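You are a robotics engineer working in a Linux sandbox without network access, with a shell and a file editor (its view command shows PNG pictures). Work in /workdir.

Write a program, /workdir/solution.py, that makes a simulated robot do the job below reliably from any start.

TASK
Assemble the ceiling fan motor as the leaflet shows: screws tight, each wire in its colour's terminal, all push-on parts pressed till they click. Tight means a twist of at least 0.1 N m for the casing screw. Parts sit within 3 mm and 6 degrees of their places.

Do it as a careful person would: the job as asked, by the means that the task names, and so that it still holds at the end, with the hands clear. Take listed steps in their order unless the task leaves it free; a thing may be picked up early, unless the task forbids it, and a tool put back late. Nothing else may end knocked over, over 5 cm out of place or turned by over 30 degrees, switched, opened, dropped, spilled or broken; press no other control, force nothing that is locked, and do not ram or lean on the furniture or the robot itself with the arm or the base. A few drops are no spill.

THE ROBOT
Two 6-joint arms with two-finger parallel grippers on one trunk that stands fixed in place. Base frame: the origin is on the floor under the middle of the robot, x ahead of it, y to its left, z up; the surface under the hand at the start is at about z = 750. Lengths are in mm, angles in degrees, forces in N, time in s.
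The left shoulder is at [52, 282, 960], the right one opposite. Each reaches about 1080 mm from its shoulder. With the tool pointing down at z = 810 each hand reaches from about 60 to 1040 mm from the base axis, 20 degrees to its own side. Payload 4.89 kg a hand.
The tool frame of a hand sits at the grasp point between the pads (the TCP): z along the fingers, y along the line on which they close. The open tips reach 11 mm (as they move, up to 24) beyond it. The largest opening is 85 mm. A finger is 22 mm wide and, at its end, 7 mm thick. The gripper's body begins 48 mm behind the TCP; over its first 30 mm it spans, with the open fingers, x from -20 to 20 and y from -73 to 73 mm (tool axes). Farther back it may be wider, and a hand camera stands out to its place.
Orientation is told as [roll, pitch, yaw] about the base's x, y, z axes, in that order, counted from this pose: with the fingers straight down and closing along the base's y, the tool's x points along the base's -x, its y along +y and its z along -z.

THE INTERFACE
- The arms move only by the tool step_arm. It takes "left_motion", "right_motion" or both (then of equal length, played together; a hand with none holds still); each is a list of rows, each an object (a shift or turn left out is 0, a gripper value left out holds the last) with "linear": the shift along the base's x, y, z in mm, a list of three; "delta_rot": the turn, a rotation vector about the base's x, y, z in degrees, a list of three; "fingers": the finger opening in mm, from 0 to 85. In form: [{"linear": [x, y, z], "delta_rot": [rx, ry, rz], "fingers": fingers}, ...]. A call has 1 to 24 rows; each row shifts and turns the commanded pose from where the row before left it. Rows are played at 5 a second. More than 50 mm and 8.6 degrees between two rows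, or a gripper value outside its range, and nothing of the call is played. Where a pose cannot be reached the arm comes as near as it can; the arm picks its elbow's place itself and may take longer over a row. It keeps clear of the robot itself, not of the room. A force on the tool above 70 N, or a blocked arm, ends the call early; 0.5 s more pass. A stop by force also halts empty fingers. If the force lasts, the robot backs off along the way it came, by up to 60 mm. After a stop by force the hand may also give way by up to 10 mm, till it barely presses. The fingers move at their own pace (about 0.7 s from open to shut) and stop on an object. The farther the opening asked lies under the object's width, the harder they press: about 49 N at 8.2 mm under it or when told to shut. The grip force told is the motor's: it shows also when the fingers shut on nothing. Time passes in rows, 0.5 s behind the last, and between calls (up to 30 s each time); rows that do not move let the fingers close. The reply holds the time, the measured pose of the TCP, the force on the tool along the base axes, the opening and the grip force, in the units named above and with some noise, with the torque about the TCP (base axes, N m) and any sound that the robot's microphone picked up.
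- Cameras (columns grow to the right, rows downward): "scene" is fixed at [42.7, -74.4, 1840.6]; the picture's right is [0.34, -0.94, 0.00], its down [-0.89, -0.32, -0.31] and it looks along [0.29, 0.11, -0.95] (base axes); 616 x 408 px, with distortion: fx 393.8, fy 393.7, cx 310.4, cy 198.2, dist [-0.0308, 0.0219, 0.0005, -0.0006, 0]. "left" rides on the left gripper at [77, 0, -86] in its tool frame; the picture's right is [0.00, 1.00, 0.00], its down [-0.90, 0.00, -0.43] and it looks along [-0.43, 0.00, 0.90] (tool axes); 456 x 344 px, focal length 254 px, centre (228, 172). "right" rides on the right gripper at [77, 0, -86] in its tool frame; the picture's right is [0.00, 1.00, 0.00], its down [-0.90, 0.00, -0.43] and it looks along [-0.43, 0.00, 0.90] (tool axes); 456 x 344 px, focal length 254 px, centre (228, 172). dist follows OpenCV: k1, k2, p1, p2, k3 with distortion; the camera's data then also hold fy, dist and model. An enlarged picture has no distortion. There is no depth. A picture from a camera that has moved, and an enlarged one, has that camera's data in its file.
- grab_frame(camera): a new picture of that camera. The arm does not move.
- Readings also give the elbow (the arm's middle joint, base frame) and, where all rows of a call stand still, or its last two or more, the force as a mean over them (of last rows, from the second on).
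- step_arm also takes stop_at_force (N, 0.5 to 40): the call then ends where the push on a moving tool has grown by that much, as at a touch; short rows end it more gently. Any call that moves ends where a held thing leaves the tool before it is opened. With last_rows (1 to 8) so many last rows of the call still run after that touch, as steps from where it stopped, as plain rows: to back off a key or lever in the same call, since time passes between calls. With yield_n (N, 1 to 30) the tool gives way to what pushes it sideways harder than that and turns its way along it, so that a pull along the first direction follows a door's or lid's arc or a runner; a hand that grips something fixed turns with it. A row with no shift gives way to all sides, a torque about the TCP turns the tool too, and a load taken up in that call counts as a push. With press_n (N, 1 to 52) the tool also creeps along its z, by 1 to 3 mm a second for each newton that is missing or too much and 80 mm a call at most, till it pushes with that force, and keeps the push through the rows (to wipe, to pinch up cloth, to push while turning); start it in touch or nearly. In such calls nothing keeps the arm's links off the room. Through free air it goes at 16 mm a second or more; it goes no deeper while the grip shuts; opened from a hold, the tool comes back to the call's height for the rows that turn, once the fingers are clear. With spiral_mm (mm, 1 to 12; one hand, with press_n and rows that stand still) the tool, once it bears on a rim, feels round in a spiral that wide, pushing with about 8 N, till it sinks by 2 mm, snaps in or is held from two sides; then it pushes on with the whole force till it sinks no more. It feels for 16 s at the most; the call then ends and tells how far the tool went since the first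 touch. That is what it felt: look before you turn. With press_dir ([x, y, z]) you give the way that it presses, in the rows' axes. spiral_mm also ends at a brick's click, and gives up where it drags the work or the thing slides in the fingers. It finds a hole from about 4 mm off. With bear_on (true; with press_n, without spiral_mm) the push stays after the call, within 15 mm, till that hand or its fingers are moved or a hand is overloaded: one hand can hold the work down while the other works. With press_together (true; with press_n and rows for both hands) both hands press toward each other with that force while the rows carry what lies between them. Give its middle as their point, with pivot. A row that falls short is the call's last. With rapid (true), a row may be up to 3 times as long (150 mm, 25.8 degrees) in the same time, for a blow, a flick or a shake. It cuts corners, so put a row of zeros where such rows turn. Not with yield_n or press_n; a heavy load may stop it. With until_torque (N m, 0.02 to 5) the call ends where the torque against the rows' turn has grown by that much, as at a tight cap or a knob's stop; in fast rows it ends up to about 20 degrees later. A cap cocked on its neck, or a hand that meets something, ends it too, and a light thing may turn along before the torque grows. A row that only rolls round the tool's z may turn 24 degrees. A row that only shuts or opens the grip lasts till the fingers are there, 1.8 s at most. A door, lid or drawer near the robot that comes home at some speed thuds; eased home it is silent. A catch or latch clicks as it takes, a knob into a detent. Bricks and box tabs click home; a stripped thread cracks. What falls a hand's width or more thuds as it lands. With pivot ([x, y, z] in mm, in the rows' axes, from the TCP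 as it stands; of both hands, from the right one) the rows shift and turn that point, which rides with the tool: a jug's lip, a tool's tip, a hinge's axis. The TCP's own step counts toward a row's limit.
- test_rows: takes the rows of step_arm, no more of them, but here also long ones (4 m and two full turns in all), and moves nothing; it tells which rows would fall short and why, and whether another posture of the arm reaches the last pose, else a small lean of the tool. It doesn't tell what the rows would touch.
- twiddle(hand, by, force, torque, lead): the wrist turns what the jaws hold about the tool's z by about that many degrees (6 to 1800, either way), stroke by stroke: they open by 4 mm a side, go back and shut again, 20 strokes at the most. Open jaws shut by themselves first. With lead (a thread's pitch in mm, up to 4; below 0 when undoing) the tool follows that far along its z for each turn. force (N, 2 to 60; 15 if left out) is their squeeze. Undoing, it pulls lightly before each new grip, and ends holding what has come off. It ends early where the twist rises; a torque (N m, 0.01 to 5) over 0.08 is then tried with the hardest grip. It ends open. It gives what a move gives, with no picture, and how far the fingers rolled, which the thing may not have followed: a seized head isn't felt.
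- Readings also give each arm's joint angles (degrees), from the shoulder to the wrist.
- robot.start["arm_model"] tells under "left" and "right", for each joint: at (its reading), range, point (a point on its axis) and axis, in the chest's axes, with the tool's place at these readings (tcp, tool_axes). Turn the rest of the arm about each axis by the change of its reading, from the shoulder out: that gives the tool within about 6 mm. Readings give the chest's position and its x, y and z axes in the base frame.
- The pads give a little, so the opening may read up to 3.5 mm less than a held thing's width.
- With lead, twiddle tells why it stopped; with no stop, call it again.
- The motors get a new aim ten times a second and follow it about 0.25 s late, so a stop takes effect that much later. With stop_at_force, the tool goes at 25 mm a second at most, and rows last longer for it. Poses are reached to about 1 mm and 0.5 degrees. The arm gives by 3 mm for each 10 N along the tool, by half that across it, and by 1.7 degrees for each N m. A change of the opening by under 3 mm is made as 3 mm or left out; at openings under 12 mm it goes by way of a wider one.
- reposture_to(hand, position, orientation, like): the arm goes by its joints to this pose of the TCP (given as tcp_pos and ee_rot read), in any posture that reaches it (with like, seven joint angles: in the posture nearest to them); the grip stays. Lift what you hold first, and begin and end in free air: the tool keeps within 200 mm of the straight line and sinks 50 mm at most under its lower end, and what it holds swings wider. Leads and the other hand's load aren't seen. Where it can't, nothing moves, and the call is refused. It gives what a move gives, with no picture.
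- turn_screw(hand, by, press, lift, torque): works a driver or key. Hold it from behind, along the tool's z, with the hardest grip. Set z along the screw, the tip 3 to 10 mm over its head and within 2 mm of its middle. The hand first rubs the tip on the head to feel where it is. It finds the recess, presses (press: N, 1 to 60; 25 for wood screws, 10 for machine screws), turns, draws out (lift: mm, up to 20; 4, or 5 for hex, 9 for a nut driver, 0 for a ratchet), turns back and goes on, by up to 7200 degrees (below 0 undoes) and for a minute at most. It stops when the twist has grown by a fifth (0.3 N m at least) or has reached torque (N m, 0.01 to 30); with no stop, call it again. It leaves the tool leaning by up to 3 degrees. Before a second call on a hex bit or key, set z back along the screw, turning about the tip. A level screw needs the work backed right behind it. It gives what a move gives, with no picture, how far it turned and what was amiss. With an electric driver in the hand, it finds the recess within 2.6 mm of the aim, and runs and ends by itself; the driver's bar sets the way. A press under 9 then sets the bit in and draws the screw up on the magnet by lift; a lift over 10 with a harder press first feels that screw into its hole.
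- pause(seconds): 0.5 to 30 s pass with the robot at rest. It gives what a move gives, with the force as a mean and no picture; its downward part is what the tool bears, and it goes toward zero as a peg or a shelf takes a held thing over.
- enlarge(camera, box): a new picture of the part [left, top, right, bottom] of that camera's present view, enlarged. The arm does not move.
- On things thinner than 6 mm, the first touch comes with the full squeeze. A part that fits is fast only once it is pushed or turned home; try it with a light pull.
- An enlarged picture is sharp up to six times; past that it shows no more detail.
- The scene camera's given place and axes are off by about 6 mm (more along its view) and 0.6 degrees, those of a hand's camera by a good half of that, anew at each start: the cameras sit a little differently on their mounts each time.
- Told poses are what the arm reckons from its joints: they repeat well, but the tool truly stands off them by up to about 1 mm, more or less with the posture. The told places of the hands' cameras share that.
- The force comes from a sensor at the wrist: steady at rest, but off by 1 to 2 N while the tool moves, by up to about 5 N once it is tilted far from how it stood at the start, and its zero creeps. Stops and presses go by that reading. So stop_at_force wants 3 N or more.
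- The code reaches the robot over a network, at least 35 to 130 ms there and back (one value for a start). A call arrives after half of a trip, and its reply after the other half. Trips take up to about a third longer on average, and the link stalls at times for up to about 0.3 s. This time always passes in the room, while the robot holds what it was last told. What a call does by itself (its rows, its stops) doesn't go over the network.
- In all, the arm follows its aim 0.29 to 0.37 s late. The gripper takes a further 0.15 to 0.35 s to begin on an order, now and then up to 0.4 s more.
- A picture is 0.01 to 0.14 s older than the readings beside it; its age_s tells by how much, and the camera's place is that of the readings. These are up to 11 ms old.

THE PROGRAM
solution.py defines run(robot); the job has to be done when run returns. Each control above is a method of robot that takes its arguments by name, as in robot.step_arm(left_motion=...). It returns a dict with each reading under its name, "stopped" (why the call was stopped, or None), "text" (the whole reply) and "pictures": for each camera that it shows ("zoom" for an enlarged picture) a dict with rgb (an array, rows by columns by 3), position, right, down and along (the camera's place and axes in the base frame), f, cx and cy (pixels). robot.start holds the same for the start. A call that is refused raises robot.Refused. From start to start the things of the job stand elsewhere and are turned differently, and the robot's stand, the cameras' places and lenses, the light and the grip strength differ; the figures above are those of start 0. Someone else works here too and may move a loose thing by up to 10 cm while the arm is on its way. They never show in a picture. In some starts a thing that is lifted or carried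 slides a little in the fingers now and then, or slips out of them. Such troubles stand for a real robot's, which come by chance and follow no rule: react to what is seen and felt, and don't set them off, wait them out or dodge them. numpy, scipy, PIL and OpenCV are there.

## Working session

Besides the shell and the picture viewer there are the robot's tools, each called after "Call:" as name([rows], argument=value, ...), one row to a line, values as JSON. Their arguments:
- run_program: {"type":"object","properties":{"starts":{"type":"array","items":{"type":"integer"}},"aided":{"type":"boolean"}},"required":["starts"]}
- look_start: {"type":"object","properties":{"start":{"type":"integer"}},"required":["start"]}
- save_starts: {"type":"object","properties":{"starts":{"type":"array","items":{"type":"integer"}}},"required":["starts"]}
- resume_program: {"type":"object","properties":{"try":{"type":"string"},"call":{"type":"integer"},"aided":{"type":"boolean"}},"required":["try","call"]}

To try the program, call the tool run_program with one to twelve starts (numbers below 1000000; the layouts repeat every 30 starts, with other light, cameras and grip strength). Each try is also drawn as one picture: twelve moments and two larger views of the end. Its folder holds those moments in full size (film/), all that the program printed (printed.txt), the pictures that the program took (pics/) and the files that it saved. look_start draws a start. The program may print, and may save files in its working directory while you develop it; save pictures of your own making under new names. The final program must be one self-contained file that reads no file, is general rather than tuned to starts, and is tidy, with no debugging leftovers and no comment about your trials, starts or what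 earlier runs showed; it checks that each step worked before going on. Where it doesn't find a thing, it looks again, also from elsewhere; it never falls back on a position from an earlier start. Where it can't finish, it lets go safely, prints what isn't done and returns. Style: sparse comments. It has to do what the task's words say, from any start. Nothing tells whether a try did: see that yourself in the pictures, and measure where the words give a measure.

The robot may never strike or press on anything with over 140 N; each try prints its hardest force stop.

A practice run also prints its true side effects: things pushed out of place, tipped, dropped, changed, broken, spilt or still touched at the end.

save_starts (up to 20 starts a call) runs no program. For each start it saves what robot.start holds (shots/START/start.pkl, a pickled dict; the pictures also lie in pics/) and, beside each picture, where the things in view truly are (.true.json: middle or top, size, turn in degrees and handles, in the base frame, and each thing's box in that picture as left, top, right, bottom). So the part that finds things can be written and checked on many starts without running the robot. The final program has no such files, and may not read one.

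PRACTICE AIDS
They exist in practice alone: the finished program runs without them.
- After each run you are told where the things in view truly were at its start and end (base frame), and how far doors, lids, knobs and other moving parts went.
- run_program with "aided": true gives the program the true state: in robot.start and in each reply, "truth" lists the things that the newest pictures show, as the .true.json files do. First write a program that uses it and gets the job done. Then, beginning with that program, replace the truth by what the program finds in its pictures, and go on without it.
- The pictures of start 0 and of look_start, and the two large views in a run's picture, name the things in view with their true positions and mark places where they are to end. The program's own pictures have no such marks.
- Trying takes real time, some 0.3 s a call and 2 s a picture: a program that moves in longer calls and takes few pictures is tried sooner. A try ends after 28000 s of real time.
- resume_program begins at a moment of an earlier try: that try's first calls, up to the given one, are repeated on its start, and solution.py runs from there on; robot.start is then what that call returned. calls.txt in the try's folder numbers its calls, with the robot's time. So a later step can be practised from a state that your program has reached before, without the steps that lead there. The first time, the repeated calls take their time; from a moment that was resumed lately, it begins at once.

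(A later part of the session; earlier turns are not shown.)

View /workdir/m.png

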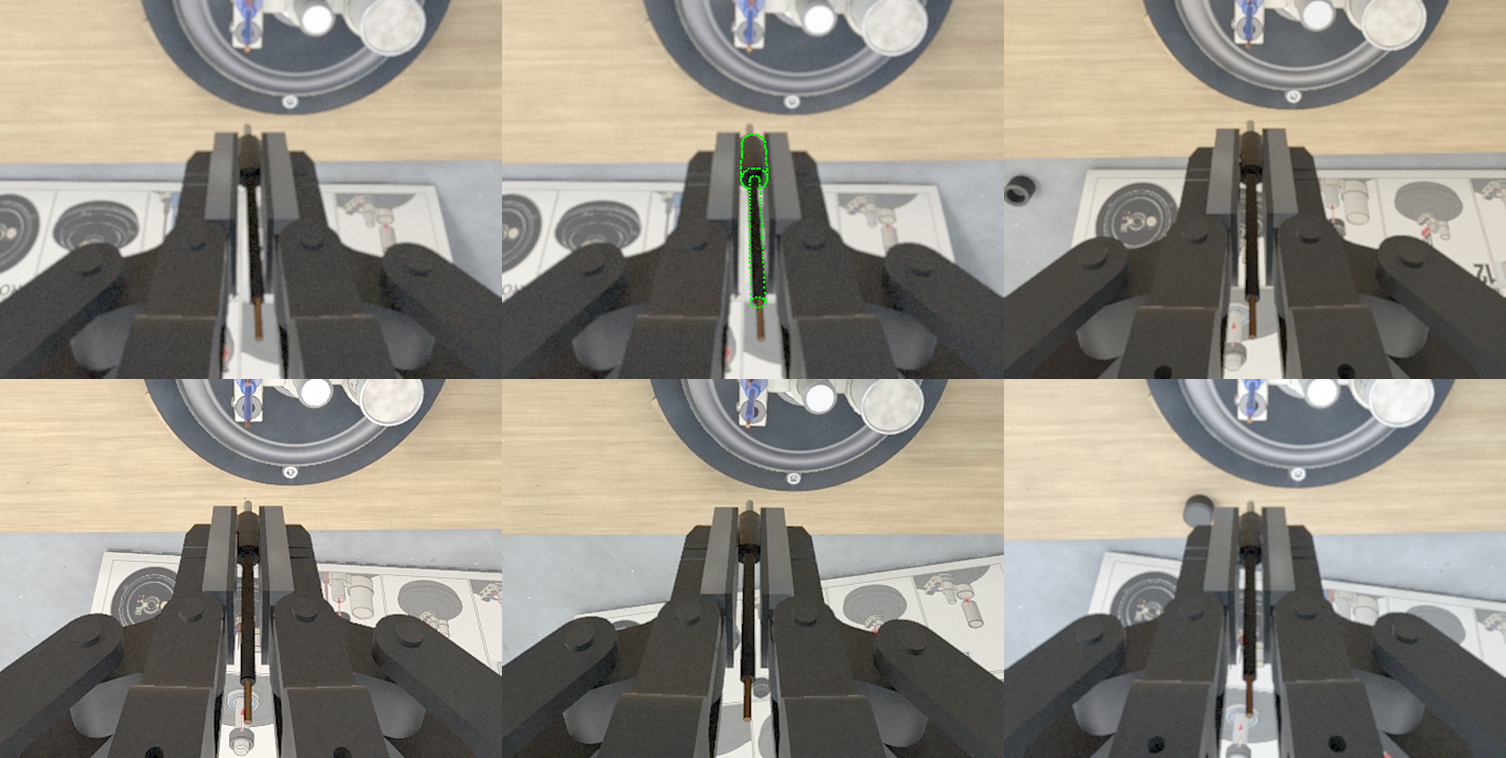

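```bash
cd /workdir && wc -l dev/core.py dev/parts.py dev/arm.py dev/setup.py dev/bench.py dev/work.py dev/job.py dev/main.py && cat dev/job.py
```

```text
   393 dev/core.py
   278 dev/parts.py
   193 dev/arm.py
    48 dev/setup.py
   277 dev/bench.py
   433 dev/work.py
   484 dev/job.py
    14 dev/main.py
  2120 total


@dataclass
class Fitting:
    """How a part goes in. Heights are those of its origin."""

    part: Part
    height: float  # of its place over the bearing seat
    snug: float  # if it bears higher than this over its place, it stands on a rim
    yaws: tuple = (0, 30, -30, 60, -60, 90, -90)  # of the tool, the best first
    short: float = 0.0  # how far over its place it is let go
    push: tuple = ()  # the forces tried in the grip until it clicks
    thumb: float = None  # the opening with which the finger tips press it home, if they do
    look: dict = None  # how it is viewed in its place, if it does not click


SHAFT_HEIGHT, HOLE_HEIGHT, HOLDER_HEIGHT = 115.8, 19.0, 91.3
LOOSE_HEAD_HEIGHT, TIGHT_HEAD_HEIGHT = 32.6, 27.2
SCREW_YAWS = {0: (165, -165, 150, -150), 120: (-60, -45, -75), 240: (60, 45, 75)}
SCREW_TORQUE = 0.22
FREE_TURNS = 1930.0  # degrees that a screw surely turns before its head seats


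def bit_tip(arm):
    """The tip of the held driver in the tool's axes."""
    return arm.load.pose.point(0, 0, -DRIVER.foot)


def turning_point(poses, tip, head):
    """The bit's tip in the tool and the screw's recess, from guesses of both and tool poses with the bit engaged."""
    def misses(x):
        gaps = [(pose.point(*x[:2], tip[2])[:2] - x[2:]) / 0.4 for pose in poses]
        return np.concatenate([*gaps, (x[:2] - tip[:2]) / 2, (x[2:] - head[:2]) / 0.7])

    x = least_squares(misses, np.append(tip[:2], head[:2])).x
    return vec(*x[:2], tip[2]), vec(*x[2:], poses[-1].point(*tip)[2])


class Fitter(Worker):
    """Puts the motor together."""

    def __init__(self, robot):
        super().__init__(robot)
        self.fitted, self.heads, self.shaft = {}, {}, None
        self.turned = dict.fromkeys(SCREW_YAWS, 0.0)

    def persist(self, step, *arguments, tries=9):
        """Repeats the step until it works; what is held is put down in between, unless the grip is still good."""
        held_on, put_down = 0, False
        for left in reversed(range(tries)):
            try:
                if put_down:
                    self.empty_hands()
                if put_down and held_on and self.bench:
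                    self.follow_board()
                return step(*arguments)
            except (Trouble, self.link.robot.Refused, ValueError, IndexError, StopIteration, cv2.error) as trouble:
                note("TROUBLE", repr(trouble), trace=not isinstance(trouble, Trouble))
                if not left:
                    raise Stuck(str(trouble)) from None
                held_on = held_on + 1 if isinstance(trouble, Miss) else 0
                put_down = held_on % 3 == 0

    def empty_hands(self):
        for arm in self.arms:
            self.check_load(arm)
            if arm.load:
                (self.put_back if arm.load.part is DRIVER else self.lay_down)(arm)

    def follow_board(self):
        """Sees from high up whether the motor has been shifted; if so, the board and all on it have gone along."""
        part, height = (UPPER_CASING, 20.5) if UPPER_CASING in self.fitted else (CASING_RIM, 0)
        view = self.overview(next(self.stances(self.casing.at))[0], self.casing.at)[0]
        seen, score = search(part, self.on_axis(height), view, 130, 1.5, turns=(-6, -3, 0, 3, 6))
        shift = seen.at - self.on_axis(height).at
        note("board", shift, score)
        if score > 0.3 and flat(shift) > 5:
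            self.casing, self.bench.board, self.shaft = self.casing.shifted(shift), self.bench.board.shifted(shift), None
            self.heads = {angle: head + shift for angle, head in self.heads.items()}
            self.found_at = {part: pose.shifted(shift) for part, pose in self.found_at.items()}
            for thing in self.bench.things:
                thing.pose = thing.pose.shifted(shift)

    def on_axis(self, height, over=None):
        x, y, _ = self.casing.at if over is None else over
        return Pose([x, y, self.casing.at[2] + height], turn_z(self.casing.yaw))

    def views_of(self, thing, **options):
        lower = min(self.arms, key=lambda arm: arm.pose.at[2])
        arm, views = self.two_views(thing.middle, 2.1 * thing.part.extent + 28, lower, **options)
        if not arm:
            raise Miss(f"no hand gets a view of the {thing.part.name}")
        return views

    def measure(self, part, guess, yaws=(0, 45, -45), aslant=False, sure=0.45):
        """The part's pose near the guess, from other sides if it is not seen clearly; None if it is not there."""
        fits = []
        for first in range(len(yaws)):
            views = self.views_of(Thing(part, guess), yaws=yaws[first:] + yaws[:first], aslant=aslant)
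            fits.append(pin_down(part, guess, views, 12 if part in (SHAFT_TOP, SCREW_HEAD) else 5))
            note("measure", part.name, guess, *fits[-1], views=views, part=part)
            if fits[-1][1] > sure:
                break
        pose, share = max(fits, key=lambda fit: fit[1])
        return pose if share > 0.7 * sure else None

    def locate(self, part, guess, **options):
        pose = self.measure(part, guess, **options)
        if pose is None or abs(pose.at[2] - guess.at[2]) > 3.5:
            raise Miss(f"the {part.name} is not where it should be")
        return pose

    def locate_turned(self, thing):
        """The pose of a thing that may have turned any way round the motor's axis."""
        part = thing.part
        for yaws in ((0, 30, -30), (90, 60, -60), (-90, -60, 60)):
            views = self.views_of(thing, yaws=yaws)
            found, _ = search(part, thing.pose, views[0], 3, part.grain, turns=part.turns(0, 0.8 * part.grain))
            pose, share = fit_pose(part.shape, found, views, (1, 1, 0.3, 0.05, 0.05, 2), part.reaches(1.2, 0.7, 0.5))
            note("measure", part.name, pose, share, views=views, part=part)
            if share > 0.3:
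                return Pose([*pose.at[:2], thing.pose.at[2]], turn_z(pose.yaw))
        raise Miss(f"the {part.name} is not seen clearly")

    def over_seat(self, height):
        part, level = (RED_BEARING, 4) if RED_BEARING in self.fitted else (SEAT, 0)
        return self.on_axis(height, self.locate(part, self.on_axis(level)).at)

    def over_shaft(self, height):
        self.shaft = self.locate(SHAFT_TOP, self.on_axis(SHAFT_HEIGHT, self.shaft)).at
        return self.on_axis(height, self.shaft)

    def over_rim(self, height):
        pose = self.locate_turned(Thing(CASING_RIM, self.on_axis(0)))
        self.casing = Pose(pose.at, turn_z(wrap(pose.yaw, 120)))
        return self.over_shaft(height)

    def over_hole(self, angle):
        def place(height):
            guess = self.on_axis(HOLE_HEIGHT, self.casing.at + BOLT_CIRCLE * heading(self.casing.yaw + angle))
            hole = self.locate(SCREW_HOLE, guess, yaws=self.tangents(angle)).at
            self.heads[angle] = self.on_axis(LOOSE_HEAD_HEIGHT, hole).at
            return self.on_axis(height, hole)

        return place

    def tangents(self, angle):
        yaw = wrap(self.casing.yaw + angle + 90, 180)
        return yaw, yaw + 20, yaw - 20

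    def over_holder(self, at):
        return lambda height: self.on_axis(height, self.find_holder().point(*at))

    def find_holder(self):
        holder = self.fitted[HOLDER]
        holder.pose = self.locate_turned(Thing(HOLDER, self.on_axis(HOLDER_HEIGHT, holder.pose.at)))
        return holder.pose

    @staticmethod
    def hand_for(arm, place, yaw):
        """The tool pose, turned about that far, that brings the held thing to the place."""
        held, period = arm.load.pose, arm.load.part.period
        if period:
            yaw += wrap(place.yaw - Pose(held.at, tool(yaw) @ held.axes).yaw, period)
        axes = turn_onto(tool(yaw) @ held.axis, place.axis) @ tool(yaw)
        return Pose(place.at - axes @ held.at, axes)

    def hover(self, arm, place, yaws):
        """Brings the held thing over its place, in line with it; returns the tool pose that has it there."""
        self.park(self.other(arm))
        if arm.load.part is ROTOR:  # it is held by one wall, and the fingers must pass between the screw bosses
            yaws = np.sign(arm.load.pose.at[1]) * np.array(yaws)
        yaw = next((yaw for yaw in place.yaw + np.array(yaws) if self.can_do(arm, self.hand_for(arm, place, yaw))), None)
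        if yaw is None:
            raise Trouble(f"the {arm.side} arm cannot bring the {arm.load.part.name} to its place")
        slide = min(arm.load.part.depth - 4, 30)
        self.travel(arm, self.hand_for(arm, place, yaw), margin=8 + slide, rest=1)
        if arm.opening < 0.7 * arm.held_width:
            arm.load.pose = arm.load.pose.shifted(slide * UP)
            raise Trouble(f"the {arm.load.part.name} has slid in the fingers")
        self.look_in_hand(arm)
        hand = self.hand_for(arm, place, yaw)
        over = hand.shifted(max(arm.carried.at[2] - place.at[2], arm.pose.at[2] - hand.at[2]) * UP)
        arm.settle(over)
        return hand

    def insert(self, arm, fitting, place):
        """Guides the held thing down to its place, feeling for the way if it stands on a rim."""
        def height():
            return arm.carried.at[2] - place.at[2]

        hand = self.hover(arm, place, fitting.yaws)
        end = fitting.short - 1 if fitting.short else -7 if fitting.push else -3
        borne = arm.touch(hand.shifted(end * UP), 8) or arm.bearing_down > 3
        note("insert", height(), hand.at)
        for _ in range(2):
            self.check_load(arm)
            before = height()
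            if before > fitting.snug:
                arm.press(12, 3, spiral_mm=4)
                arm.press(2)
                if before - 1.5 > height() > max(end, 0) + 2:
                    arm.touch(arm.pose.shifted((end - height()) * UP), 8)
                note("spiral", height())
                if height() > before - 1.5:
                    break
        self.check_load(arm)
        if height() > fitting.snug or (fitting.push and not borne):
            self.go(arm, arm.pose.shifted(15 * UP), pace=6)
            raise Miss(f"the {fitting.part.name} does not go in")

    def push(self, arm, forces):
        clicks = self.link.clicks
        for force in forces:
            if self.link.clicks == clicks:
                arm.press(force)
        arm.press(2)

    def put(self, fitting, locate):
        """Fetches the part and lets it go in its place; returns the arm, the thing, and whether it is known to be home."""
        try:
            place = locate(fitting.height)
        except Miss:
            if fitting.part.weight and fitting.part in self.found_at:  # it may have fallen there and hide its place
                self.lay_down(self.hold(fitting.part))
            raise
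        arm = self.hold_upright(fitting.part)
        clicks = self.link.clicks
        self.insert(arm, fitting, place)
        if fitting.push and self.link.clicks == clicks:
            self.push(arm, fitting.push)
        self.check_load(arm)
        height = arm.carried.at[2] - place.at[2]
        note("let go", height, self.link.clicks - clicks)
        thing = self.release(arm)
        thing.pose = place
        return arm, thing, self.link.clicks > clicks or (fitting.thumb is None and height < 2)

    def thumb(self, arm, thing, opening):
        """Presses on the thing with the finger tips; tells whether it clicked or sits as low as its place."""
        hand = Pose(thing.pose.point(0, 0, thing.part.top + tip_reach(opening)), tool(arm.yaw))
        over = hand.shifted(max(18, arm.pose.at[2] - hand.at[2]) * UP)
        self.go(arm, over)
        arm.grip(opening)
        clicks = self.link.clicks
        arm.touch(hand.shifted(-3 * UP))
        self.push(arm, (15, 28, 40, 50))
        height = arm.pose.at[2] - hand.at[2]
        note("thumb", self.link.clicks - clicks, height)
        if not arm.move(over):  # fingers that spring back end the move like a lost hold
            self.go(arm, over)
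        thing.pose = thing.pose.shifted((self.link.clicks == clicks) * max(height, 0) * UP)
        return self.link.clicks > clicks or -3 < height < 0.8

    def sits_well(self, thing, options):
        place, part = thing.pose, thing.part
        shown = {SCREW: SCREW_HEAD, SPACER: round_shaft(SPACER)}.get(part, part)
        pose = self.measure(shown, place.shifted((part.top - shown.top) * UP), **options)
        if pose is None:
            return False
        thing.pose = pose = pose.shifted((shown.top - part.top) * UP)
        high = pose.at[2] - place.at[2] + part.radius * np.sin(np.radians(pose.tilt))
        twist = wrap(pose.yaw - place.yaw, part.period) if part.period else 0
        return flat(pose.at - place.at) < 3.2 and -3.5 < high < 2.4 and abs(twist) < 1.5

    def take_again(self, arm, thing, hand):
        """Lifts a badly seated thing out as it was put in; tells whether the fingers got it."""
        self.park(self.other(arm))
        grasp = min(upright_grasps(thing), key=lambda grasp: flat(grasp.hand.at - hand.at) + grasp.opening
                    + np.linalg.norm(rotvec(grasp.hand.axes @ hand.axes.T)))
        try:
            self.pick(arm, thing, grasp)
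        except Trouble:
            return thing not in self.bench.things
        return True

    def fit(self, fitting, locate):
        for _ in range(3):
            arm, thing, home = self.persist(self.put, fitting, locate)
            hand, place = arm.pose, thing.pose
            for _ in range(2):
                thing.pose = place
                if fitting.look is not None:
                    home = self.persist(self.sits_well, thing, fitting.look)
                elif fitting.thumb is not None and not home:
                    home = self.persist(self.thumb, arm, thing, fitting.thumb)
                if home:
                    self.fitted[fitting.part] = thing
                    return
                note("NOT HOME", thing.pose)
                if self.persist(self.take_again, arm, thing, hand):
                    break
            self.forget(thing)
        raise Stuck(f"the {fitting.part.name} does not sit in its place")

    def sight_bit(self, arm):
        """The free hand's camera finds the driver's tip in the tool, from the side and with the tool in three turns."""
        watcher, views = self.other(arm), []
        tip = self.on_axis(150).point(70, 0, 0)
        self.park(watcher)
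        self.travel(arm, Pose(tip - tool() @ bit_tip(arm), tool()))
        back = Pose(tip + [-30, 330 * watcher.sign, 150], tool())
        side_on = Pose(tip + [0, 170 * watcher.sign, 60], turn([-60 * watcher.sign, 0, 0]) @ tool(90 * watcher.sign))
        self.go(watcher, back, side_on, fingers=85, rest=1)
        for degrees in (0, 110, -220):
            arm.roll(degrees)
            views.append(watcher.close_up(arm.carried.point(0, 0, -DRIVER.foot), 70).rebase(arm.pose))
        self.go(watcher, back)
        self.park(watcher)
        self.check_load(arm)
        held = arm.load.pose
        seen, score = crossing(BIT, Pose(held.point(0, 0, -DRIVER.foot), held.axes), views, 18)
        note("bit", held.point(0, 0, -DRIVER.foot), seen, score, views=views, part=BIT, pose=Pose(seen, held.axes))
        if score < 0.3:
            raise Miss("the driver's tip is not seen")
        arm.load.pose = Pose(seen - DRIVER.foot * unit(seen), turn_onto(held.axis, -seen) @ held.axes)

    def sight_head(self, arm, head):
        """The middle of a screw's top, as the hand with the driver sees it from two sides."""
        tip, views = bit_tip(arm), []
        for yaw in sorted((-75, 75), key=lambda yaw: abs(yaw - arm.yaw)):
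            self.travel(arm, Pose(head + 35 * UP - tool(yaw) @ tip, tool(yaw)), rest=2)
            views.append(arm.close_up(head, 50))
        pose, share = pin_down(SCREW_HEAD, Pose(head), views, 14, 0.3)
        note("head", head, pose, share, views=views, part=SCREW_HEAD)
        if share < 0.3:
            raise Miss("a screw's head is not seen")
        return pose.at

    @staticmethod
    def aim_at(arm, tip, point):
        for _ in range(6):
            miss = point - arm.pose.point(*tip)
            if flat(miss) > 0.6 or abs(miss[2]) > 2:
                arm.shift(miss, rest=1)

    def run_screw(self, arm, angle, degrees):
        """Turns the screw at speed, stroke by stroke, and leaves the bit in its recess."""
        goal = self.turned[angle] + degrees
        for _ in range(6):
            reply = self.link.call("turn_screw", hand=arm.side, by=goal - self.turned[angle], press=10, lift=4,
                                   torque=SCREW_TORQUE)
            self.turned[angle] += sum(map(float, re.findall(r"turned: ([\d.]+)", reply["text"])))
            self.check_load(arm)
            if reply["stopped"] and not re.search("twist|torque", reply["stopped"]):
                raise Miss(reply["stopped"])
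            if reply["stopped"] or self.turned[angle] > goal - 20:
                return

    def seat_screw(self, arm, angle):
        """Turns the screw until it is tight; returns the height of its head as felt. The head meets its seat
        all at once, and at speed the driver would drag the motor round; so this goes slowly."""
        arm.press(10)
        engaged, adrift = [arm.pose], 0
        for _ in range(30):
            tip, recess = turning_point(engaged, bit_tip(arm), self.heads[angle])
            if arm.wrist < -140:
                self.draw_bit(arm, 7)
                for _ in range(4):
                    arm.roll(68, tip, pace=8)
                self.aim_at(arm, tip, recess + 5 * UP)
                arm.press(10, 6)
            start = arm.wrist
            stopped = arm.roll(-24, tip, pace=1.2, press_n=10, until_torque=SCREW_TORQUE)["stopped"]
            self.turned[angle] += start - arm.wrist
            self.check_load(arm)
            note("slow", self.turned[angle], arm.twist, arm.pose.point(*tip), tip, recess, bool(stopped))
            height = arm.pose.point(*tip)[2] - recess[2]
            adrift = 0 if abs(height) < 1 else adrift + 1
            if height < -1 or adrift > 4:
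                raise Miss("the bit has left the screw's recess")
            engaged += [] if adrift else [arm.pose]
            for _ in range(12 if stopped else 0):
                arm.roll(-1.1, tip, press_n=10)
                note("snug", arm.twist, recess[2] - self.casing.at[2])
                if arm.twist > SCREW_TORQUE + 0.05:
                    return recess[2]
        raise Miss("a screw does not tighten")

    def draw_bit(self, arm, lift):
        """The bit binds in the recess while it is twisted."""
        goal = arm.pose.at[2] + lift
        for _ in range(10):
            if abs(arm.twist) > 0.06:
                arm.roll(np.clip(3 * arm.twist, -2, 2) + 0.6 * np.sign(arm.twist))
                note("unwind", arm.twist)
            elif arm.bearing_down > 4:
                arm.press(2)
            elif arm.pose.at[2] > goal - 2 or not arm.touch(arm.pose.shifted((goal - arm.pose.at[2]) * UP), 8):
                return
            else:
                arm.roll(2)
        raise Miss("the bit sticks in a screw")

    def tighten(self, angle):
        arm = self.hold_upright(DRIVER)
        self.sight_bit(arm)
        if arm.load.pose.point(0, 0, DRIVER.top)[2] > tip_reach(DRIVER.width) - DRIVER.depth + 7:
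            arm = self.hand_over(self.hand_back(arm))
            self.sight_bit(arm)
        self.heads[angle] = self.sight_head(arm, self.heads[angle])
        self.go(arm, *[Pose(self.heads[angle] + over * UP - tool() @ bit_tip(arm), tool()) for over in (35, 7)], pace=15, rest=1)
        self.aim_at(arm, bit_tip(arm), self.heads[angle] + 6 * UP)
        try:
            self.run_screw(arm, angle, max(5, FREE_TURNS - self.turned[angle]))
            felt = self.seat_screw(arm, angle)
        finally:
            self.draw_bit(arm, 25)
            arm.roll(-arm.wrist)
        limit = self.casing.at[2] + TIGHT_HEAD_HEIGHT + 1.5
        if felt > limit and self.sight_head(arm, self.heads[angle])[2] > limit:  # the driver may have slid in the fingers
            raise Miss("a screw jams before its head is down")

    def follow_casing(self):
        """Sees from the shaft and the screws' heads how the motor stands now."""
        seat, twists = self.over_shaft(0).at, []
        for angle, head in self.heads.items():
            pose = self.measure(SCREW_HEAD, self.on_axis(TIGHT_HEAD_HEIGHT, head), self.tangents(angle))
            if pose:
                twists.append(wrap(bearing(pose.at - seat) - angle - self.casing.yaw))
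        if not twists:
            raise Miss("the screws' heads are not seen")
        self.casing = Pose(seat, turn_z(self.casing.yaw + np.median(twists)))
        note("casing now", self.casing, twists)

    def return_driver(self):
        home = self.found_at[DRIVER]
        self.put_back(self.hold(DRIVER))
        _, driver = self.find(DRIVER)
        if flat(driver.pose.at - home.at) > 30 or abs(wrap(bearing(driver.pose.axis) - bearing(home.axis))) > 18:
            self.doubt(driver)
            raise Trouble("the screwdriver does not lie where it was")

    def square_holder(self):
        """Turns the holder, and with it the shaft, until it stands as the leaflet shows."""
        for _ in range(4):
            twist = wrap(self.casing.yaw - self.find_holder().yaw)
            if abs(twist) < 2:
                return
            holder, arm = self.fitted[HOLDER], min(self.arms, key=lambda arm: arm.pose.at[2])
            grasp = min(upright_grasps(holder), key=lambda grasp: grasp.opening + abs(swing_and_yaw(grasp.hand.axes)[1] + twist / 2))
            self.grasp(arm, holder, grasp)
            arm.move(Pose(arm.pose.at, turn_z(twist) @ arm.pose.axes), rest=2)
            arm.grip(grasp.opening)
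            holder.pose = self.on_axis(HOLDER_HEIGHT, holder.pose.at)
            self.go(arm, arm.pose.shifted(80 * UP), pace=15)
        raise Trouble("the terminal holder does not stay in its turn")

    def steps(self):
        """The leaflet's steps in their order, each as its name, a method and the method's arguments."""
        def fit(locate, part, *measures, **manner):
            return part.name, self.fit, Fitting(part, *measures, **manner), locate

        firm = (15, 28, 38, 44, 50)
        return [
            ("finding the parts", self.persist, self.settle_in),
            fit(self.over_seat, RED_BEARING, 4.0, 4.2, short=2, thumb=0),
            fit(self.over_seat, ROTOR, 21.7, 4.5, yaws=(30, -90, 150), look={}),
            fit(self.over_seat, STATOR, 18.3, 4.5, look={}),
            fit(self.over_shaft, SPACER, 31.3, 20, short=14, look={"aslant": True}),
            fit(self.over_rim, UPPER_CASING, 20.5, 3.5, look={}),
            fit(self.over_shaft, BLUE_BEARING, 63.6, 3.8, short=2, thumb=22),
            *[fit(self.over_hole(angle), SCREW, 23.0, 4.5, yaws=yaws, short=1, look={"yaws": (wrap(angle + 90, 180),)})
              for angle, yaws in SCREW_YAWS.items()],
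            *[("tightening a screw", self.persist, self.tighten, angle) for angle in SCREW_YAWS],
            ("putting the screwdriver back", self.persist, self.return_driver),
            ("finding how the motor stands", self.persist, self.follow_casing),
            fit(self.over_shaft, COLLAR, 73.5, 2.0),
            fit(self.over_shaft, HOLDER, HOLDER_HEIGHT, 15, yaws=(0,), push=firm, thumb=18.5),
            ("turning the holder", self.persist, self.square_holder),
            fit(self.over_holder(CUP_AT), CAPACITOR, 98.0, 10, yaws=(-90, 90), push=firm, thumb=0),
            *[fit(self.over_holder(TERMINAL_AT[colour]), wire, 107.7, 5.0, yaws=(0,), push=firm) for colour, wire in WIRES.items()],
            fit(self.over_shaft, CAP, 119.0, 10, yaws=(90, -90), push=(10,), thumb=0),
            ("turning the holder", self.persist, self.square_holder),
        ]

    def withdraw(self):
        """Leaves the hands empty and clear of the bench."""
        try:
            self.persist(self.empty_hands, tries=3)
        except Stuck as reason:
            print(f"A hand could not put down what it holds: {reason}.")
        for arm in self.arms:
            arm.move(*self.aloft(arm), Pose([430, 360 * arm.sign, 1440], tool()))
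```

```bash
cd /workdir && cat dev/work.py
```

```text
# The rounds of a search: how the views are shifted, and how likely a thing must be to rule out its place for others.
SEARCHES = (((0, 0), 0.65), ((40, 50), np.inf), ((-30, -50), np.inf))


class Worker:
    """Finds, fetches and carries the things on the bench."""

    def __init__(self, robot):
        self.link = Link(robot)
        self.left, self.right = self.arms = Arm(self.link, "left"), Arm(self.link, "right")
        self.bench = self.casing = None
        self.leads = {part: [] for part in PARTS}
        self.found_at, self.failed_grips, self.searches = {}, [], 0

    def other(self, arm):
        return self.right if arm is self.left else self.left

    def settle_in(self):
        self.park(self.right)
        seat = calibrate(self.left, find_casing(self.left))
        views = self.views_over(self.left, seat)
        self.park(self.left)
        self.right.offset = self.right.offset + seat - calibrate(self.right, seat)
        views += self.views_over(self.right, seat)
        close = []
        for slant in (12, 30):
            self.right.move(viewpoint(seat, 290, slant=slant), rest=2)
            close.append(self.right.close_up(seat, 235))
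        self.casing, score = identify(LOWER_CASING, close, seat, seat[2] - SEAT_HEIGHT, 5)
        note("casing", self.casing, score, seat, self.right.offset)
        if score < 0.3:
            raise Trouble("the lower casing is not seen clearly")
        self.bench = Bench(self.casing)
        self.take_stock(PARTS, views)

    def aloft(self, arm):
        """The way up over all on the bench, out from the robot and back to the arm's own side."""
        reach = arm.pose.at - arm.base
        x, y, _ = arm.base + reach * min(1, 760 / flat(reach))
        x, z = max(x, 420), max(arm.pose.at[2], 1040)
        return [arm.pose.shifted(np.clip(930 - arm.pose.at[2], 0, 130) * UP), Pose([x, y, z], arm.pose.axes),
                Pose([x, arm.sign * max(arm.sign * y, 0), z], arm.pose.axes)]

    def park(self, arm, tucked=False):
        """Tucked in, the arm leaves room beside its shoulder for the other hand."""
        wide = Pose([430, 360 * arm.sign, 1440], tool())
        rest = Pose([270, 130 * arm.sign, 1480], tool()) if tucked else wide
        other = self.other(arm)
        for _ in range(3):
            if np.linalg.norm(arm.pose.at - rest.at) < 25:
                return
            if not tucked and other.cramped_at(other.pose.at):
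                self.travel(other, Pose([380, 0.6 * other.pose.at[1], other.pose.at[2]], other.pose.axes))
            self.go(arm, *([*self.aloft(arm), wide] if arm.pose.at[2] < 1400 else []), rest)

    def go(self, arm, *goals, **options):
        if not arm.move(*goals, **options):
            arm.move(rest=3)
            self.check_load(arm)
            raise Trouble(f"the {arm.side} arm was stopped on its way")

    def overview(self, arm, point):
        self.go(arm, *self.aloft(arm), viewpoint(point, 380, lean=-14, slant=14), fingers=85, rest=1)
        return [arm.picture()] + [arm.enlarged(vec(column, 114), 92) for column in (114, 342)]

    def views_over(self, arm, centre, shift=(0, 0)):
        return [view for x in (135, -5, -145)
                for view in self.overview(arm, centre + [x + shift[0], 220 * arm.sign + shift[1], -SEAT_HEIGHT])]

    def take_stock(self, parts, views, claim=0.0, fixtures=NEST + DRAWINGS):
        """Notes where the parts may be, leaving out the fixtures and things at least as likely as claim."""
        for part in parts:
            sharp = [view for view in views if part.extent > 45 or view.f > 300]
            taken = self.bench.cylinders(fixtures=fixtures, likely=claim)
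            places = spot(part, sharp, self.bench.board, taken)
            note("spot", part.name, [(self.bench.board.local(p.at)[:2].round(), round(s, 2)) for p, s in places[:5 if part is SCREW else 2]])
            things = [Thing(part, *place) for place in places[:6 if part is SCREW else 3]]
            self.leads[part] = sorted(things + self.leads[part], key=lambda thing: -thing.likely)
            self.bench.things += [thing for thing in things[:3 if part is SCREW else 1] if thing.likely > 0.3]

    def scan_motor(self, part):
        """Notes where the part may have fallen onto the motor."""
        arm = next(self.stances(self.casing.at))[0]
        self.go(arm, *self.aloft(arm), viewpoint(self.casing.at, 340, slant=12), fingers=85, rest=1)
        view, grain = arm.close_up(self.casing.at, 230 + part.extent), max(0.9, part.extent / 30)
        hits = [search(part, Pose(self.bench.board.point(0, 0, perch + height), turn_y(tilt)), view, 100, grain,
                       turns=part.turns(tilt, grain)) for perch in (10, 33, 56) for tilt, height in postures(part)]
        note("motor", [(p.at.round(), round(s, 2)) for p, s in hits], views=[view])
        self.leads[part].append(Thing(part, *max(hits, key=lambda hit: hit[1])))

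    def skin(self, arm, opening):
        return np.vstack([gripper_skin(opening)] + ([arm.load.skin()] if arm.load else []))

    def travel(self, arm, goal, fingers=None, margin=15.0, rest=0):
        """Goes to the goal, or as low over it as is safe, keeping clear of all that stands on the way."""
        skin = np.vstack([self.skin(arm, opening) for opening in {arm.opening, fingers or arm.opening}])
        for _ in range(2):
            path = [arm.pose, *stages(arm.pose, goal, 30)]
            heights = [pose.at[2] + self.bench.rise(placed(skin, pose), margin, 46 * (0 < i < len(path) - 1))
                       for i, pose in enumerate(path)]
            heights = np.minimum(np.maximum.accumulate(heights), np.maximum.accumulate(heights[::-1])[::-1])
            lifted = [Pose([*pose.at[:2], max(heights[max(i - 1, 0):i + 2])], pose.axes) for i, pose in enumerate(path)]
            if fingers is not None and lifted[0].at[2] > arm.pose.at[2] + 1:
                self.go(arm, lifted[0])
            end = Pose([*goal.at[:2], heights[-1]], goal.axes)
            self.go(arm, *lifted, end, fingers=fingers, rest=rest)
            if np.linalg.norm(arm.pose.at - end.at) < 4:
                return
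        raise Trouble(f"the {arm.side} arm fell short")

    def check_load(self, arm):
        if arm.load and not arm.gripping:
            thing, arm.load = Thing(arm.load.part, arm.carried), None
            thing.pose.at[2] += self.bench.board.at[2] + min(thing.part.radius, 15) - thing.middle[2]
            self.doubt(thing)
            raise Trouble(f"the {thing.part.name} slipped out")

    def doubt(self, thing):
        """Makes this the first place to look for the thing."""
        self.forget(thing)
        self.bench.things.append(thing)
        self.leads[thing.part].insert(0, thing)

    def forget(self, thing):
        self.bench.things = [other for other in self.bench.things if other is not thing]

    def can_do(self, arm, *hands, fingers=None):
        """Whether the arm gets to these poses from above, and up and away again."""
        away = Pose(self.casing.at + 200 * UP, tool())
        return (all(self.bench.clears_wall(arm, hand) for hand in hands)
                and arm.reaches([hands[0].shifted(30 * UP), *hands, hands[-1].shifted(70 * UP), away], fingers))

    def arm_near(self, point):
        return self.left if self.bench.board.local(point)[1] > 0 else self.right

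    def stances(self, point, first=None, leans=(0, *LEANS)):
        """The free arms that may work at the point, each with a lean of its tool and the other arm out of its way."""
        first = first or self.arm_near(point)
        for lean in leans:
            for arm in (first, self.other(first)):
                distance = flat(point - arm.base)
                if not arm.load and (distance < 320 if lean < 0 else distance > 235):
                    self.park(self.other(arm), tucked=arm.cramped_at(point))
                    yield arm, lean

    def two_views(self, point, size, first=None, yaws=(0, 45, -45, 90, -90, 135, -135, 165, -165), aslant=False):
        """An arm that can work at the point, and two close views of it."""
        angles = ((-40, 25), (40, 25)) if aslant else ((0, 3), (0, 25)) if size < 100 else ((0, 12), (0, 30))
        for arm, lean in self.stances(point, first):
            for yaw in yaws:
                goals = [viewpoint(point, max(175, 1.25 * size), yaw + swing, lean, slant) for swing, slant in angles]
                goals = [goal.shifted(self.bench.rise(placed(gripper_skin(85), goal), 15, 0) * UP) for goal in goals]
                if self.can_do(arm, *goals, *([] if lean else [Pose(point + 25 * UP, tool(yaw))]), fingers=85):
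                    views = []
                    for goal in goals:
                        self.travel(arm, goal, fingers=85, rest=2)
                        views.append(arm.close_up(point, size))
                    return arm, views
        return None, []

    def inspect(self, thing, leeway):
        """Looks closely at where the thing is thought to be; returns the arm that saw it there."""
        part, size = thing.part, 2.1 * thing.part.extent + 28
        arm, views = self.two_views(thing.middle, size)
        if not arm:
            return None
        where = thing.pose.at, self.bench.ground(thing.middle), 12 + 0.1 * size
        pose, score = identify(part, views, *where, self.bench.slopes(thing))
        note("inspect", part.name, arm.side, pose, score, views=views, part=part)
        if score < max(part.sure, 0.56) and thing.likely > 0.5:
            pose, score = max((pose, score), identify_fallen(part, views, *where), key=lambda fit: fit[1])
            note("inspect", part.name, arm.side, pose, score, views=views, part=part)
        fitted = part is SCREW and pose.tilt < 8 and abs(flat(pose.at - self.casing.at) - BOLT_CIRCLE) < 3
        if fitted or score < part.sure - leeway + 0.1 * (not self.bench.supports(Thing(part, pose))):
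            return None
        thing.pose = pose
        return arm

    def find(self, part):
        for attempt in range(len(SEARCHES) + 1):
            expected = bool(self.leads[part]) and self.leads[part][0] in self.bench.things
            while self.leads[part]:
                thing = self.leads[part].pop(0)
                try:
                    arm = self.inspect(thing, 0.04 if attempt else 0)
                finally:
                    self.forget(thing)
                if arm:
                    self.bench.things = [other for other in self.bench.things
                                         if flat(other.middle - thing.middle) > (22 if other.part is part else 7)] + [thing]
                    return arm, thing
                if expected:
                    expected = False
                    near = self.bench.board.point(*np.clip(self.bench.board.local(thing.middle)[:2], (-150, -270), (70, 270)), 0)
                    self.take_stock([part], self.overview(next(self.stances(near, leans=(0,)))[0], near), SEARCHES[0][1])
            if attempt < len(SEARCHES):
                self.search_bench(part)
        raise Stuck(f"the {part.name} is not to be found")

    def search_bench(self, part):
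        shift, claim = SEARCHES[self.searches % len(SEARCHES)]
        views = []
        for arm in self.arms:
            self.park(self.other(arm))
            views += self.views_over(arm, self.casing.at, shift)
        self.searches += 1
        self.take_stock([part], views, claim, NEST + DRAWINGS if self.searches % len(SEARCHES) else NEST)
        if any(shift):
            self.scan_motor(part)

    def choose(self, thing, looker):
        options = grasps(thing, self.bench, self.failed_grips)
        for awkward in (False, True):
            kind = [grasp for grasp in options if (grasp.cost >= AWKWARD) == awkward]
            for arm, lean in self.stances(thing.middle, looker, sorted({grasp.lean for grasp in kind}, key=abs)):
                tried = []
                for grasp in kind:
                    yaw = swing_and_yaw(grasp.hand.axes)[1]
                    if grasp.lean == lean and all(abs(yaw - other) > 10 for other in tried):
                        if self.can_do(arm, grasp.hand, fingers=grasp.opening):
                            return arm, grasp
                        tried.append(yaw)
        raise Trouble(f"there is no way to grip the {thing.part.name}")

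    @staticmethod
    def close_on(arm, part, width, exact=True):
        """Shuts the fingers; tells whether they hold something that wide or, if it need not be exact, narrower.
        A screw that lies askew turns between them, so on that they shut bit by bit, lest they climb onto it."""
        level, slack = arm.pose.at[2], 2.5 + 0.08 * width
        for opening in np.arange(width - 4, -2, -4) if part is SCREW and not exact else [width - part.squeeze]:
            arm.grip(max(0, opening))
            arm.move(rest=1)
            if arm.opening > opening + 2.5 or arm.pose.at[2] > level + 1:
                break
        arm.held_width = arm.opening
        return arm.gripping and (-slack if exact else -width) < arm.opening + 0.5 - width < slack

    def grasp(self, arm, thing, grasp):
        name, hand = thing.part.name, grasp.hand
        note("pick", name, arm.side, hand, grasp.width, grasp.opening, grasp.cost)
        clear = 8 + max(top[2] for top, _ in outline(thing.part, thing.pose)) - hand.point(0, 0, 24.4)[2]
        hover = hand.shifted(-clear * hand.axis)
        self.travel(arm, hover, fingers=grasp.opening, margin=8)
        met = arm.pose.at[2] > hover.at[2] + 3 and arm.touch(hover, pace=5)
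        if not met:
            arm.settle(hover)
        if met or arm.touch(hand.shifted(5 * grasp.grounded * hand.axis), force=4):
            if (hand.at - arm.pose.at) @ hand.axis > 2:
                arm.shift(-clear * hand.axis)
                raise Trouble(f"a finger met something beside the {name}")
            arm.ease_off(1 + tip_reach(grasp.width) - tip_reach(grasp.opening))
        if not self.close_on(arm, thing.part, grasp.width, exact=grasp.final):
            arm.grip(grasp.opening)
            arm.move(hover)
            raise Trouble(f"the fingers missed the {name}")

    def way_out(self, thing):
        """The shift that draws a thing on the board out from under the motor's rim."""
        if not thing.part.waist or thing.middle[2] > self.casing.at[2] - 3:
            return np.zeros(3)
        outward = heading(bearing(thing.middle - self.casing.at))
        covered = UPPER_CASING.radius + 2 - ((thing.skin() - self.casing.at) @ outward).min()
        return covered * outward + UP if covered > 0 else np.zeros(3)

    def pick(self, arm, thing, grasp):
        try:
            self.grasp(arm, thing, grasp)
            self.forget(thing)
            self.searches = 0
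            low, arm.load = arm.pose.shifted(self.way_out(thing)), Thing(thing.part, arm.pose.inverse() @ thing.pose)
            if not arm.move(low, low.shifted(25 * UP), pace=6):
                arm.move(rest=3)
            self.check_load(arm)
            snagged = np.linalg.norm(arm.reading("force") + thing.part.weight * UP) > 8
            if snagged or (grasp.final and arm.opening < arm.held_width - 3):
                arm.touch(low)
                self.doubt(self.release(arm))
                raise Trouble(f"the {thing.part.name} does not come away freely")
        except Trouble:
            self.failed_grips.append(grasp)
            raise

    def nudge(self, arm, thing, grasp):
        way = grasp.hand.axes[:, 1] * np.sign(grasp.hand.local(thing.middle)[1])
        note("nudge", thing.part.name, arm.side, grasp.hand, way, grasp.cost)
        self.failed_grips.append(grasp)
        self.travel(arm, grasp.hand, fingers=0, margin=8, rest=3)
        if not arm.touch(grasp.hand, 4):
            arm.touch(grasp.hand.shifted(NUDGE * way), 6)
            thing.pose = thing.pose.shifted(0.7 * (arm.pose.at - grasp.hand.at))
        arm.move(arm.pose.shifted(-3 * way), arm.pose.shifted(40 * UP - 3 * way), pace=10)
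        self.doubt(thing)

    def fetch(self, part):
        """Returns the arm that now holds the part."""
        for _ in range(3):
            looker, thing = self.find(part)
            self.found_at.setdefault(part, thing.pose)
            try:
                arm, grasp = self.choose(thing, self.arm_near(self.found_at[part].at) if part is DRIVER else looker)
                (self.pick if grasp.width else self.nudge)(arm, thing, grasp)
            except Trouble:
                if thing in self.bench.things:
                    self.doubt(thing)
                raise
            if grasp.final:
                self.bench.littered = [place for place in self.bench.littered if flat(place - thing.middle) > 25]
                return arm
            if arm.load:
                self.lay_down(arm, grasp.lean)
        raise Trouble(f"the {part.name} offers no good grip")

    def hold(self, part):
        return next((arm for arm in self.arms if arm.load), None) or self.fetch(part)

    def hold_upright(self, part):
        """Returns the arm that holds the part by its top end."""
        arm = self.hold(part)
        return arm if arm.holds_by_top else self.hand_over(arm)

    def release(self, arm):
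        thing = Thing(arm.load.part, arm.carried)
        arm.load = None
        opening = min(85, max(12.5, arm.opening + 8))
        for _ in range(2):
            if arm.opening < opening - 2:
                arm.grip(opening)
        self.bench.things.append(thing)
        return thing

    def set_down(self, arm, hand):
        self.park(self.other(arm))
        self.travel(arm, hand)
        if arm.touch(hand.shifted(-12 * UP)):
            arm.shift(0.6 * UP)
        self.check_load(arm)
        thing = self.release(arm)
        self.doubt(thing)
        arm.shift((12 + thing.part.depth) * UP, pace=10)

    def landing(self, arm, place, axes):
        """The tool pose with these axes that has the held thing down on the place."""
        hand = Pose(place - axes @ arm.load.middle, axes)
        return hand.shifted((place[2] - placed(self.skin(arm, arm.opening), hand)[:, 2].min()) * UP)

    def lay_down(self, arm, lean=0):
        """Puts the held thing on a bare place; if it lies, then across the board, ready for a hand-over."""
        part = arm.load.part
        place = self.bench.free_spot(-1 if part is DRIVER else arm.sign, part.extent + 45)
        level = Pose(place, tool() @ arm.load.pose.axes)
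        hand = self.landing(arm, place, tool(wrap(90 - bearing(level.axis), 180) if level.tilt > 20 and not lean else 0, lean))
        if lean == FORWARD and arm.carried.tilt > 150:
            tipped = [self.landing(arm, place, tool(yaw * arm.sign, BACKWARD)) for yaw in (60, 45, 75, 30, 90, 0, -30, -60)]
            tipped.sort(key=lambda hand: -min(15, self.bench.room(placed(gripper_skin(arm.opening + 8), hand))))
            hand = next((hand for hand in tipped if self.can_do(arm, hand)), hand)
        self.bench.littered.append(place)
        self.set_down(arm, hand)

    def put_back(self, arm):
        """Lays the held thing down as it was found, or else on a bare place."""
        arm = self.hand_back(arm) if arm.holds_by_top else arm
        hand = self.found_at[arm.load.part] @ arm.load.pose.inverse()
        if self.can_do(arm, hand):
            self.set_down(arm, hand)
        else:
            self.lay_down(arm)

    def look_in_hand(self, arm):
        """Corrects the held thing's pose in the tool from the hand's camera."""
        self.check_load(arm)
        part = arm.load.part
        view = arm.close_up(arm.pose.point(*arm.load.middle), 2.1 * part.extent + 15).rebase(arm.pose)
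        pose, share = gripped_pose(arm.load, view, arm.opening)
        note("in hand", part.name, arm.load.pose, pose, share, views=[view], part=part)
        if share < 0.55:
            wider = [gripped_pose(arm.load, view, arm.opening, doubt) for doubt in (3, 6)]
            pose, share = max((pose, share + 0.1), *wider, key=lambda fit: fit[1])
            note("wider", pose, share)
        if share < 0.45:
            raise Trouble(f"the {part.name} sits badly in the fingers")
        arm.load.pose = pose

    def present(self, arm, slope):
        """Holds the thing out over a bare place, its top end sloping up toward the other arm (or, with -1, this one)."""
        part, held = arm.load.part, arm.load.pose
        side = -slope * arm.sign
        place = self.bench.free_spot(-1 if part is not SCREW else arm.sign) + 140 * UP
        axes = turn([45 * side, 0, 0]) @ tool(-90 * side * np.sign(held.axis[0])) if slope > 0 else tool()
        axes = turn_onto(axes @ held.axis, [0, side, 1]) @ axes
        if self.other(arm).pose.at[2] < 1400:
            self.park(self.other(arm))
        self.travel(arm, Pose(place - axes @ held.point(0, 0, part.top), axes), rest=1)
        self.park(self.other(arm))
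        self.look_in_hand(arm)
        return Thing(part, arm.carried)

    def take_from(self, giver, hand, width, depth):
        """The other hand comes in along its axis to this pose and takes the held thing; returns that arm."""
        taker, part = self.other(giver), giver.load.part
        note("handover", giver.carried, hand)
        near = hand.shifted(-(depth + 15) * hand.axis)
        self.go(taker, near.shifted(-135 * hand.axis), near, fingers=width + 12)
        taker.settle(near)
        for deeper in np.outer((0, 2), hand.axis):  # fingers that come short ride up over a screw's head
            taker.touch(hand.shifted(deeper))
            if np.linalg.norm(taker.pose.at - hand.at - deeper) < 2.5 and self.close_on(taker, part, width):
                break
            taker.grip(width + 12)
        else:
            taker.shift(-(depth + 40) * hand.axis, pace=15)
            self.park(taker)
            raise Miss(f"the {part.name} did not change hands")
        taker.load = Thing(part, taker.pose.inverse() @ giver.carried.shifted(deeper))
        giver.load = None
        giver.grip(max(14, giver.opening + 12))
        giver.shift(-75 * giver.pose.axis, pace=15)
        self.park(giver)
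        self.check_load(taker)
        return taker

    def hand_over(self, giver):
        """The other hand takes a thing that is held across by its top end; returns that arm."""
        thing = self.present(giver, 1)
        return self.take_from(giver, top_grip(thing, turn_onto(UP, thing.pose.axis) @ tool()), thing.part.width, thing.part.depth)

    def hand_back(self, giver):
        """The other hand takes a thing that is held by its top end across, as it first lay; returns that arm."""
        thing = self.present(giver, -1)
        lying = Thing(thing.part, self.found_at[thing.part])
        grasp = min(waist_grasps(lying, self.bench), key=lambda grasp: abs(swing_and_yaw(grasp.hand.axes)[1]))
        return self.take_from(giver, thing.pose @ lying.pose.inverse() @ grasp.hand, grasp.width + 2, 2 * thing.part.radius)
```

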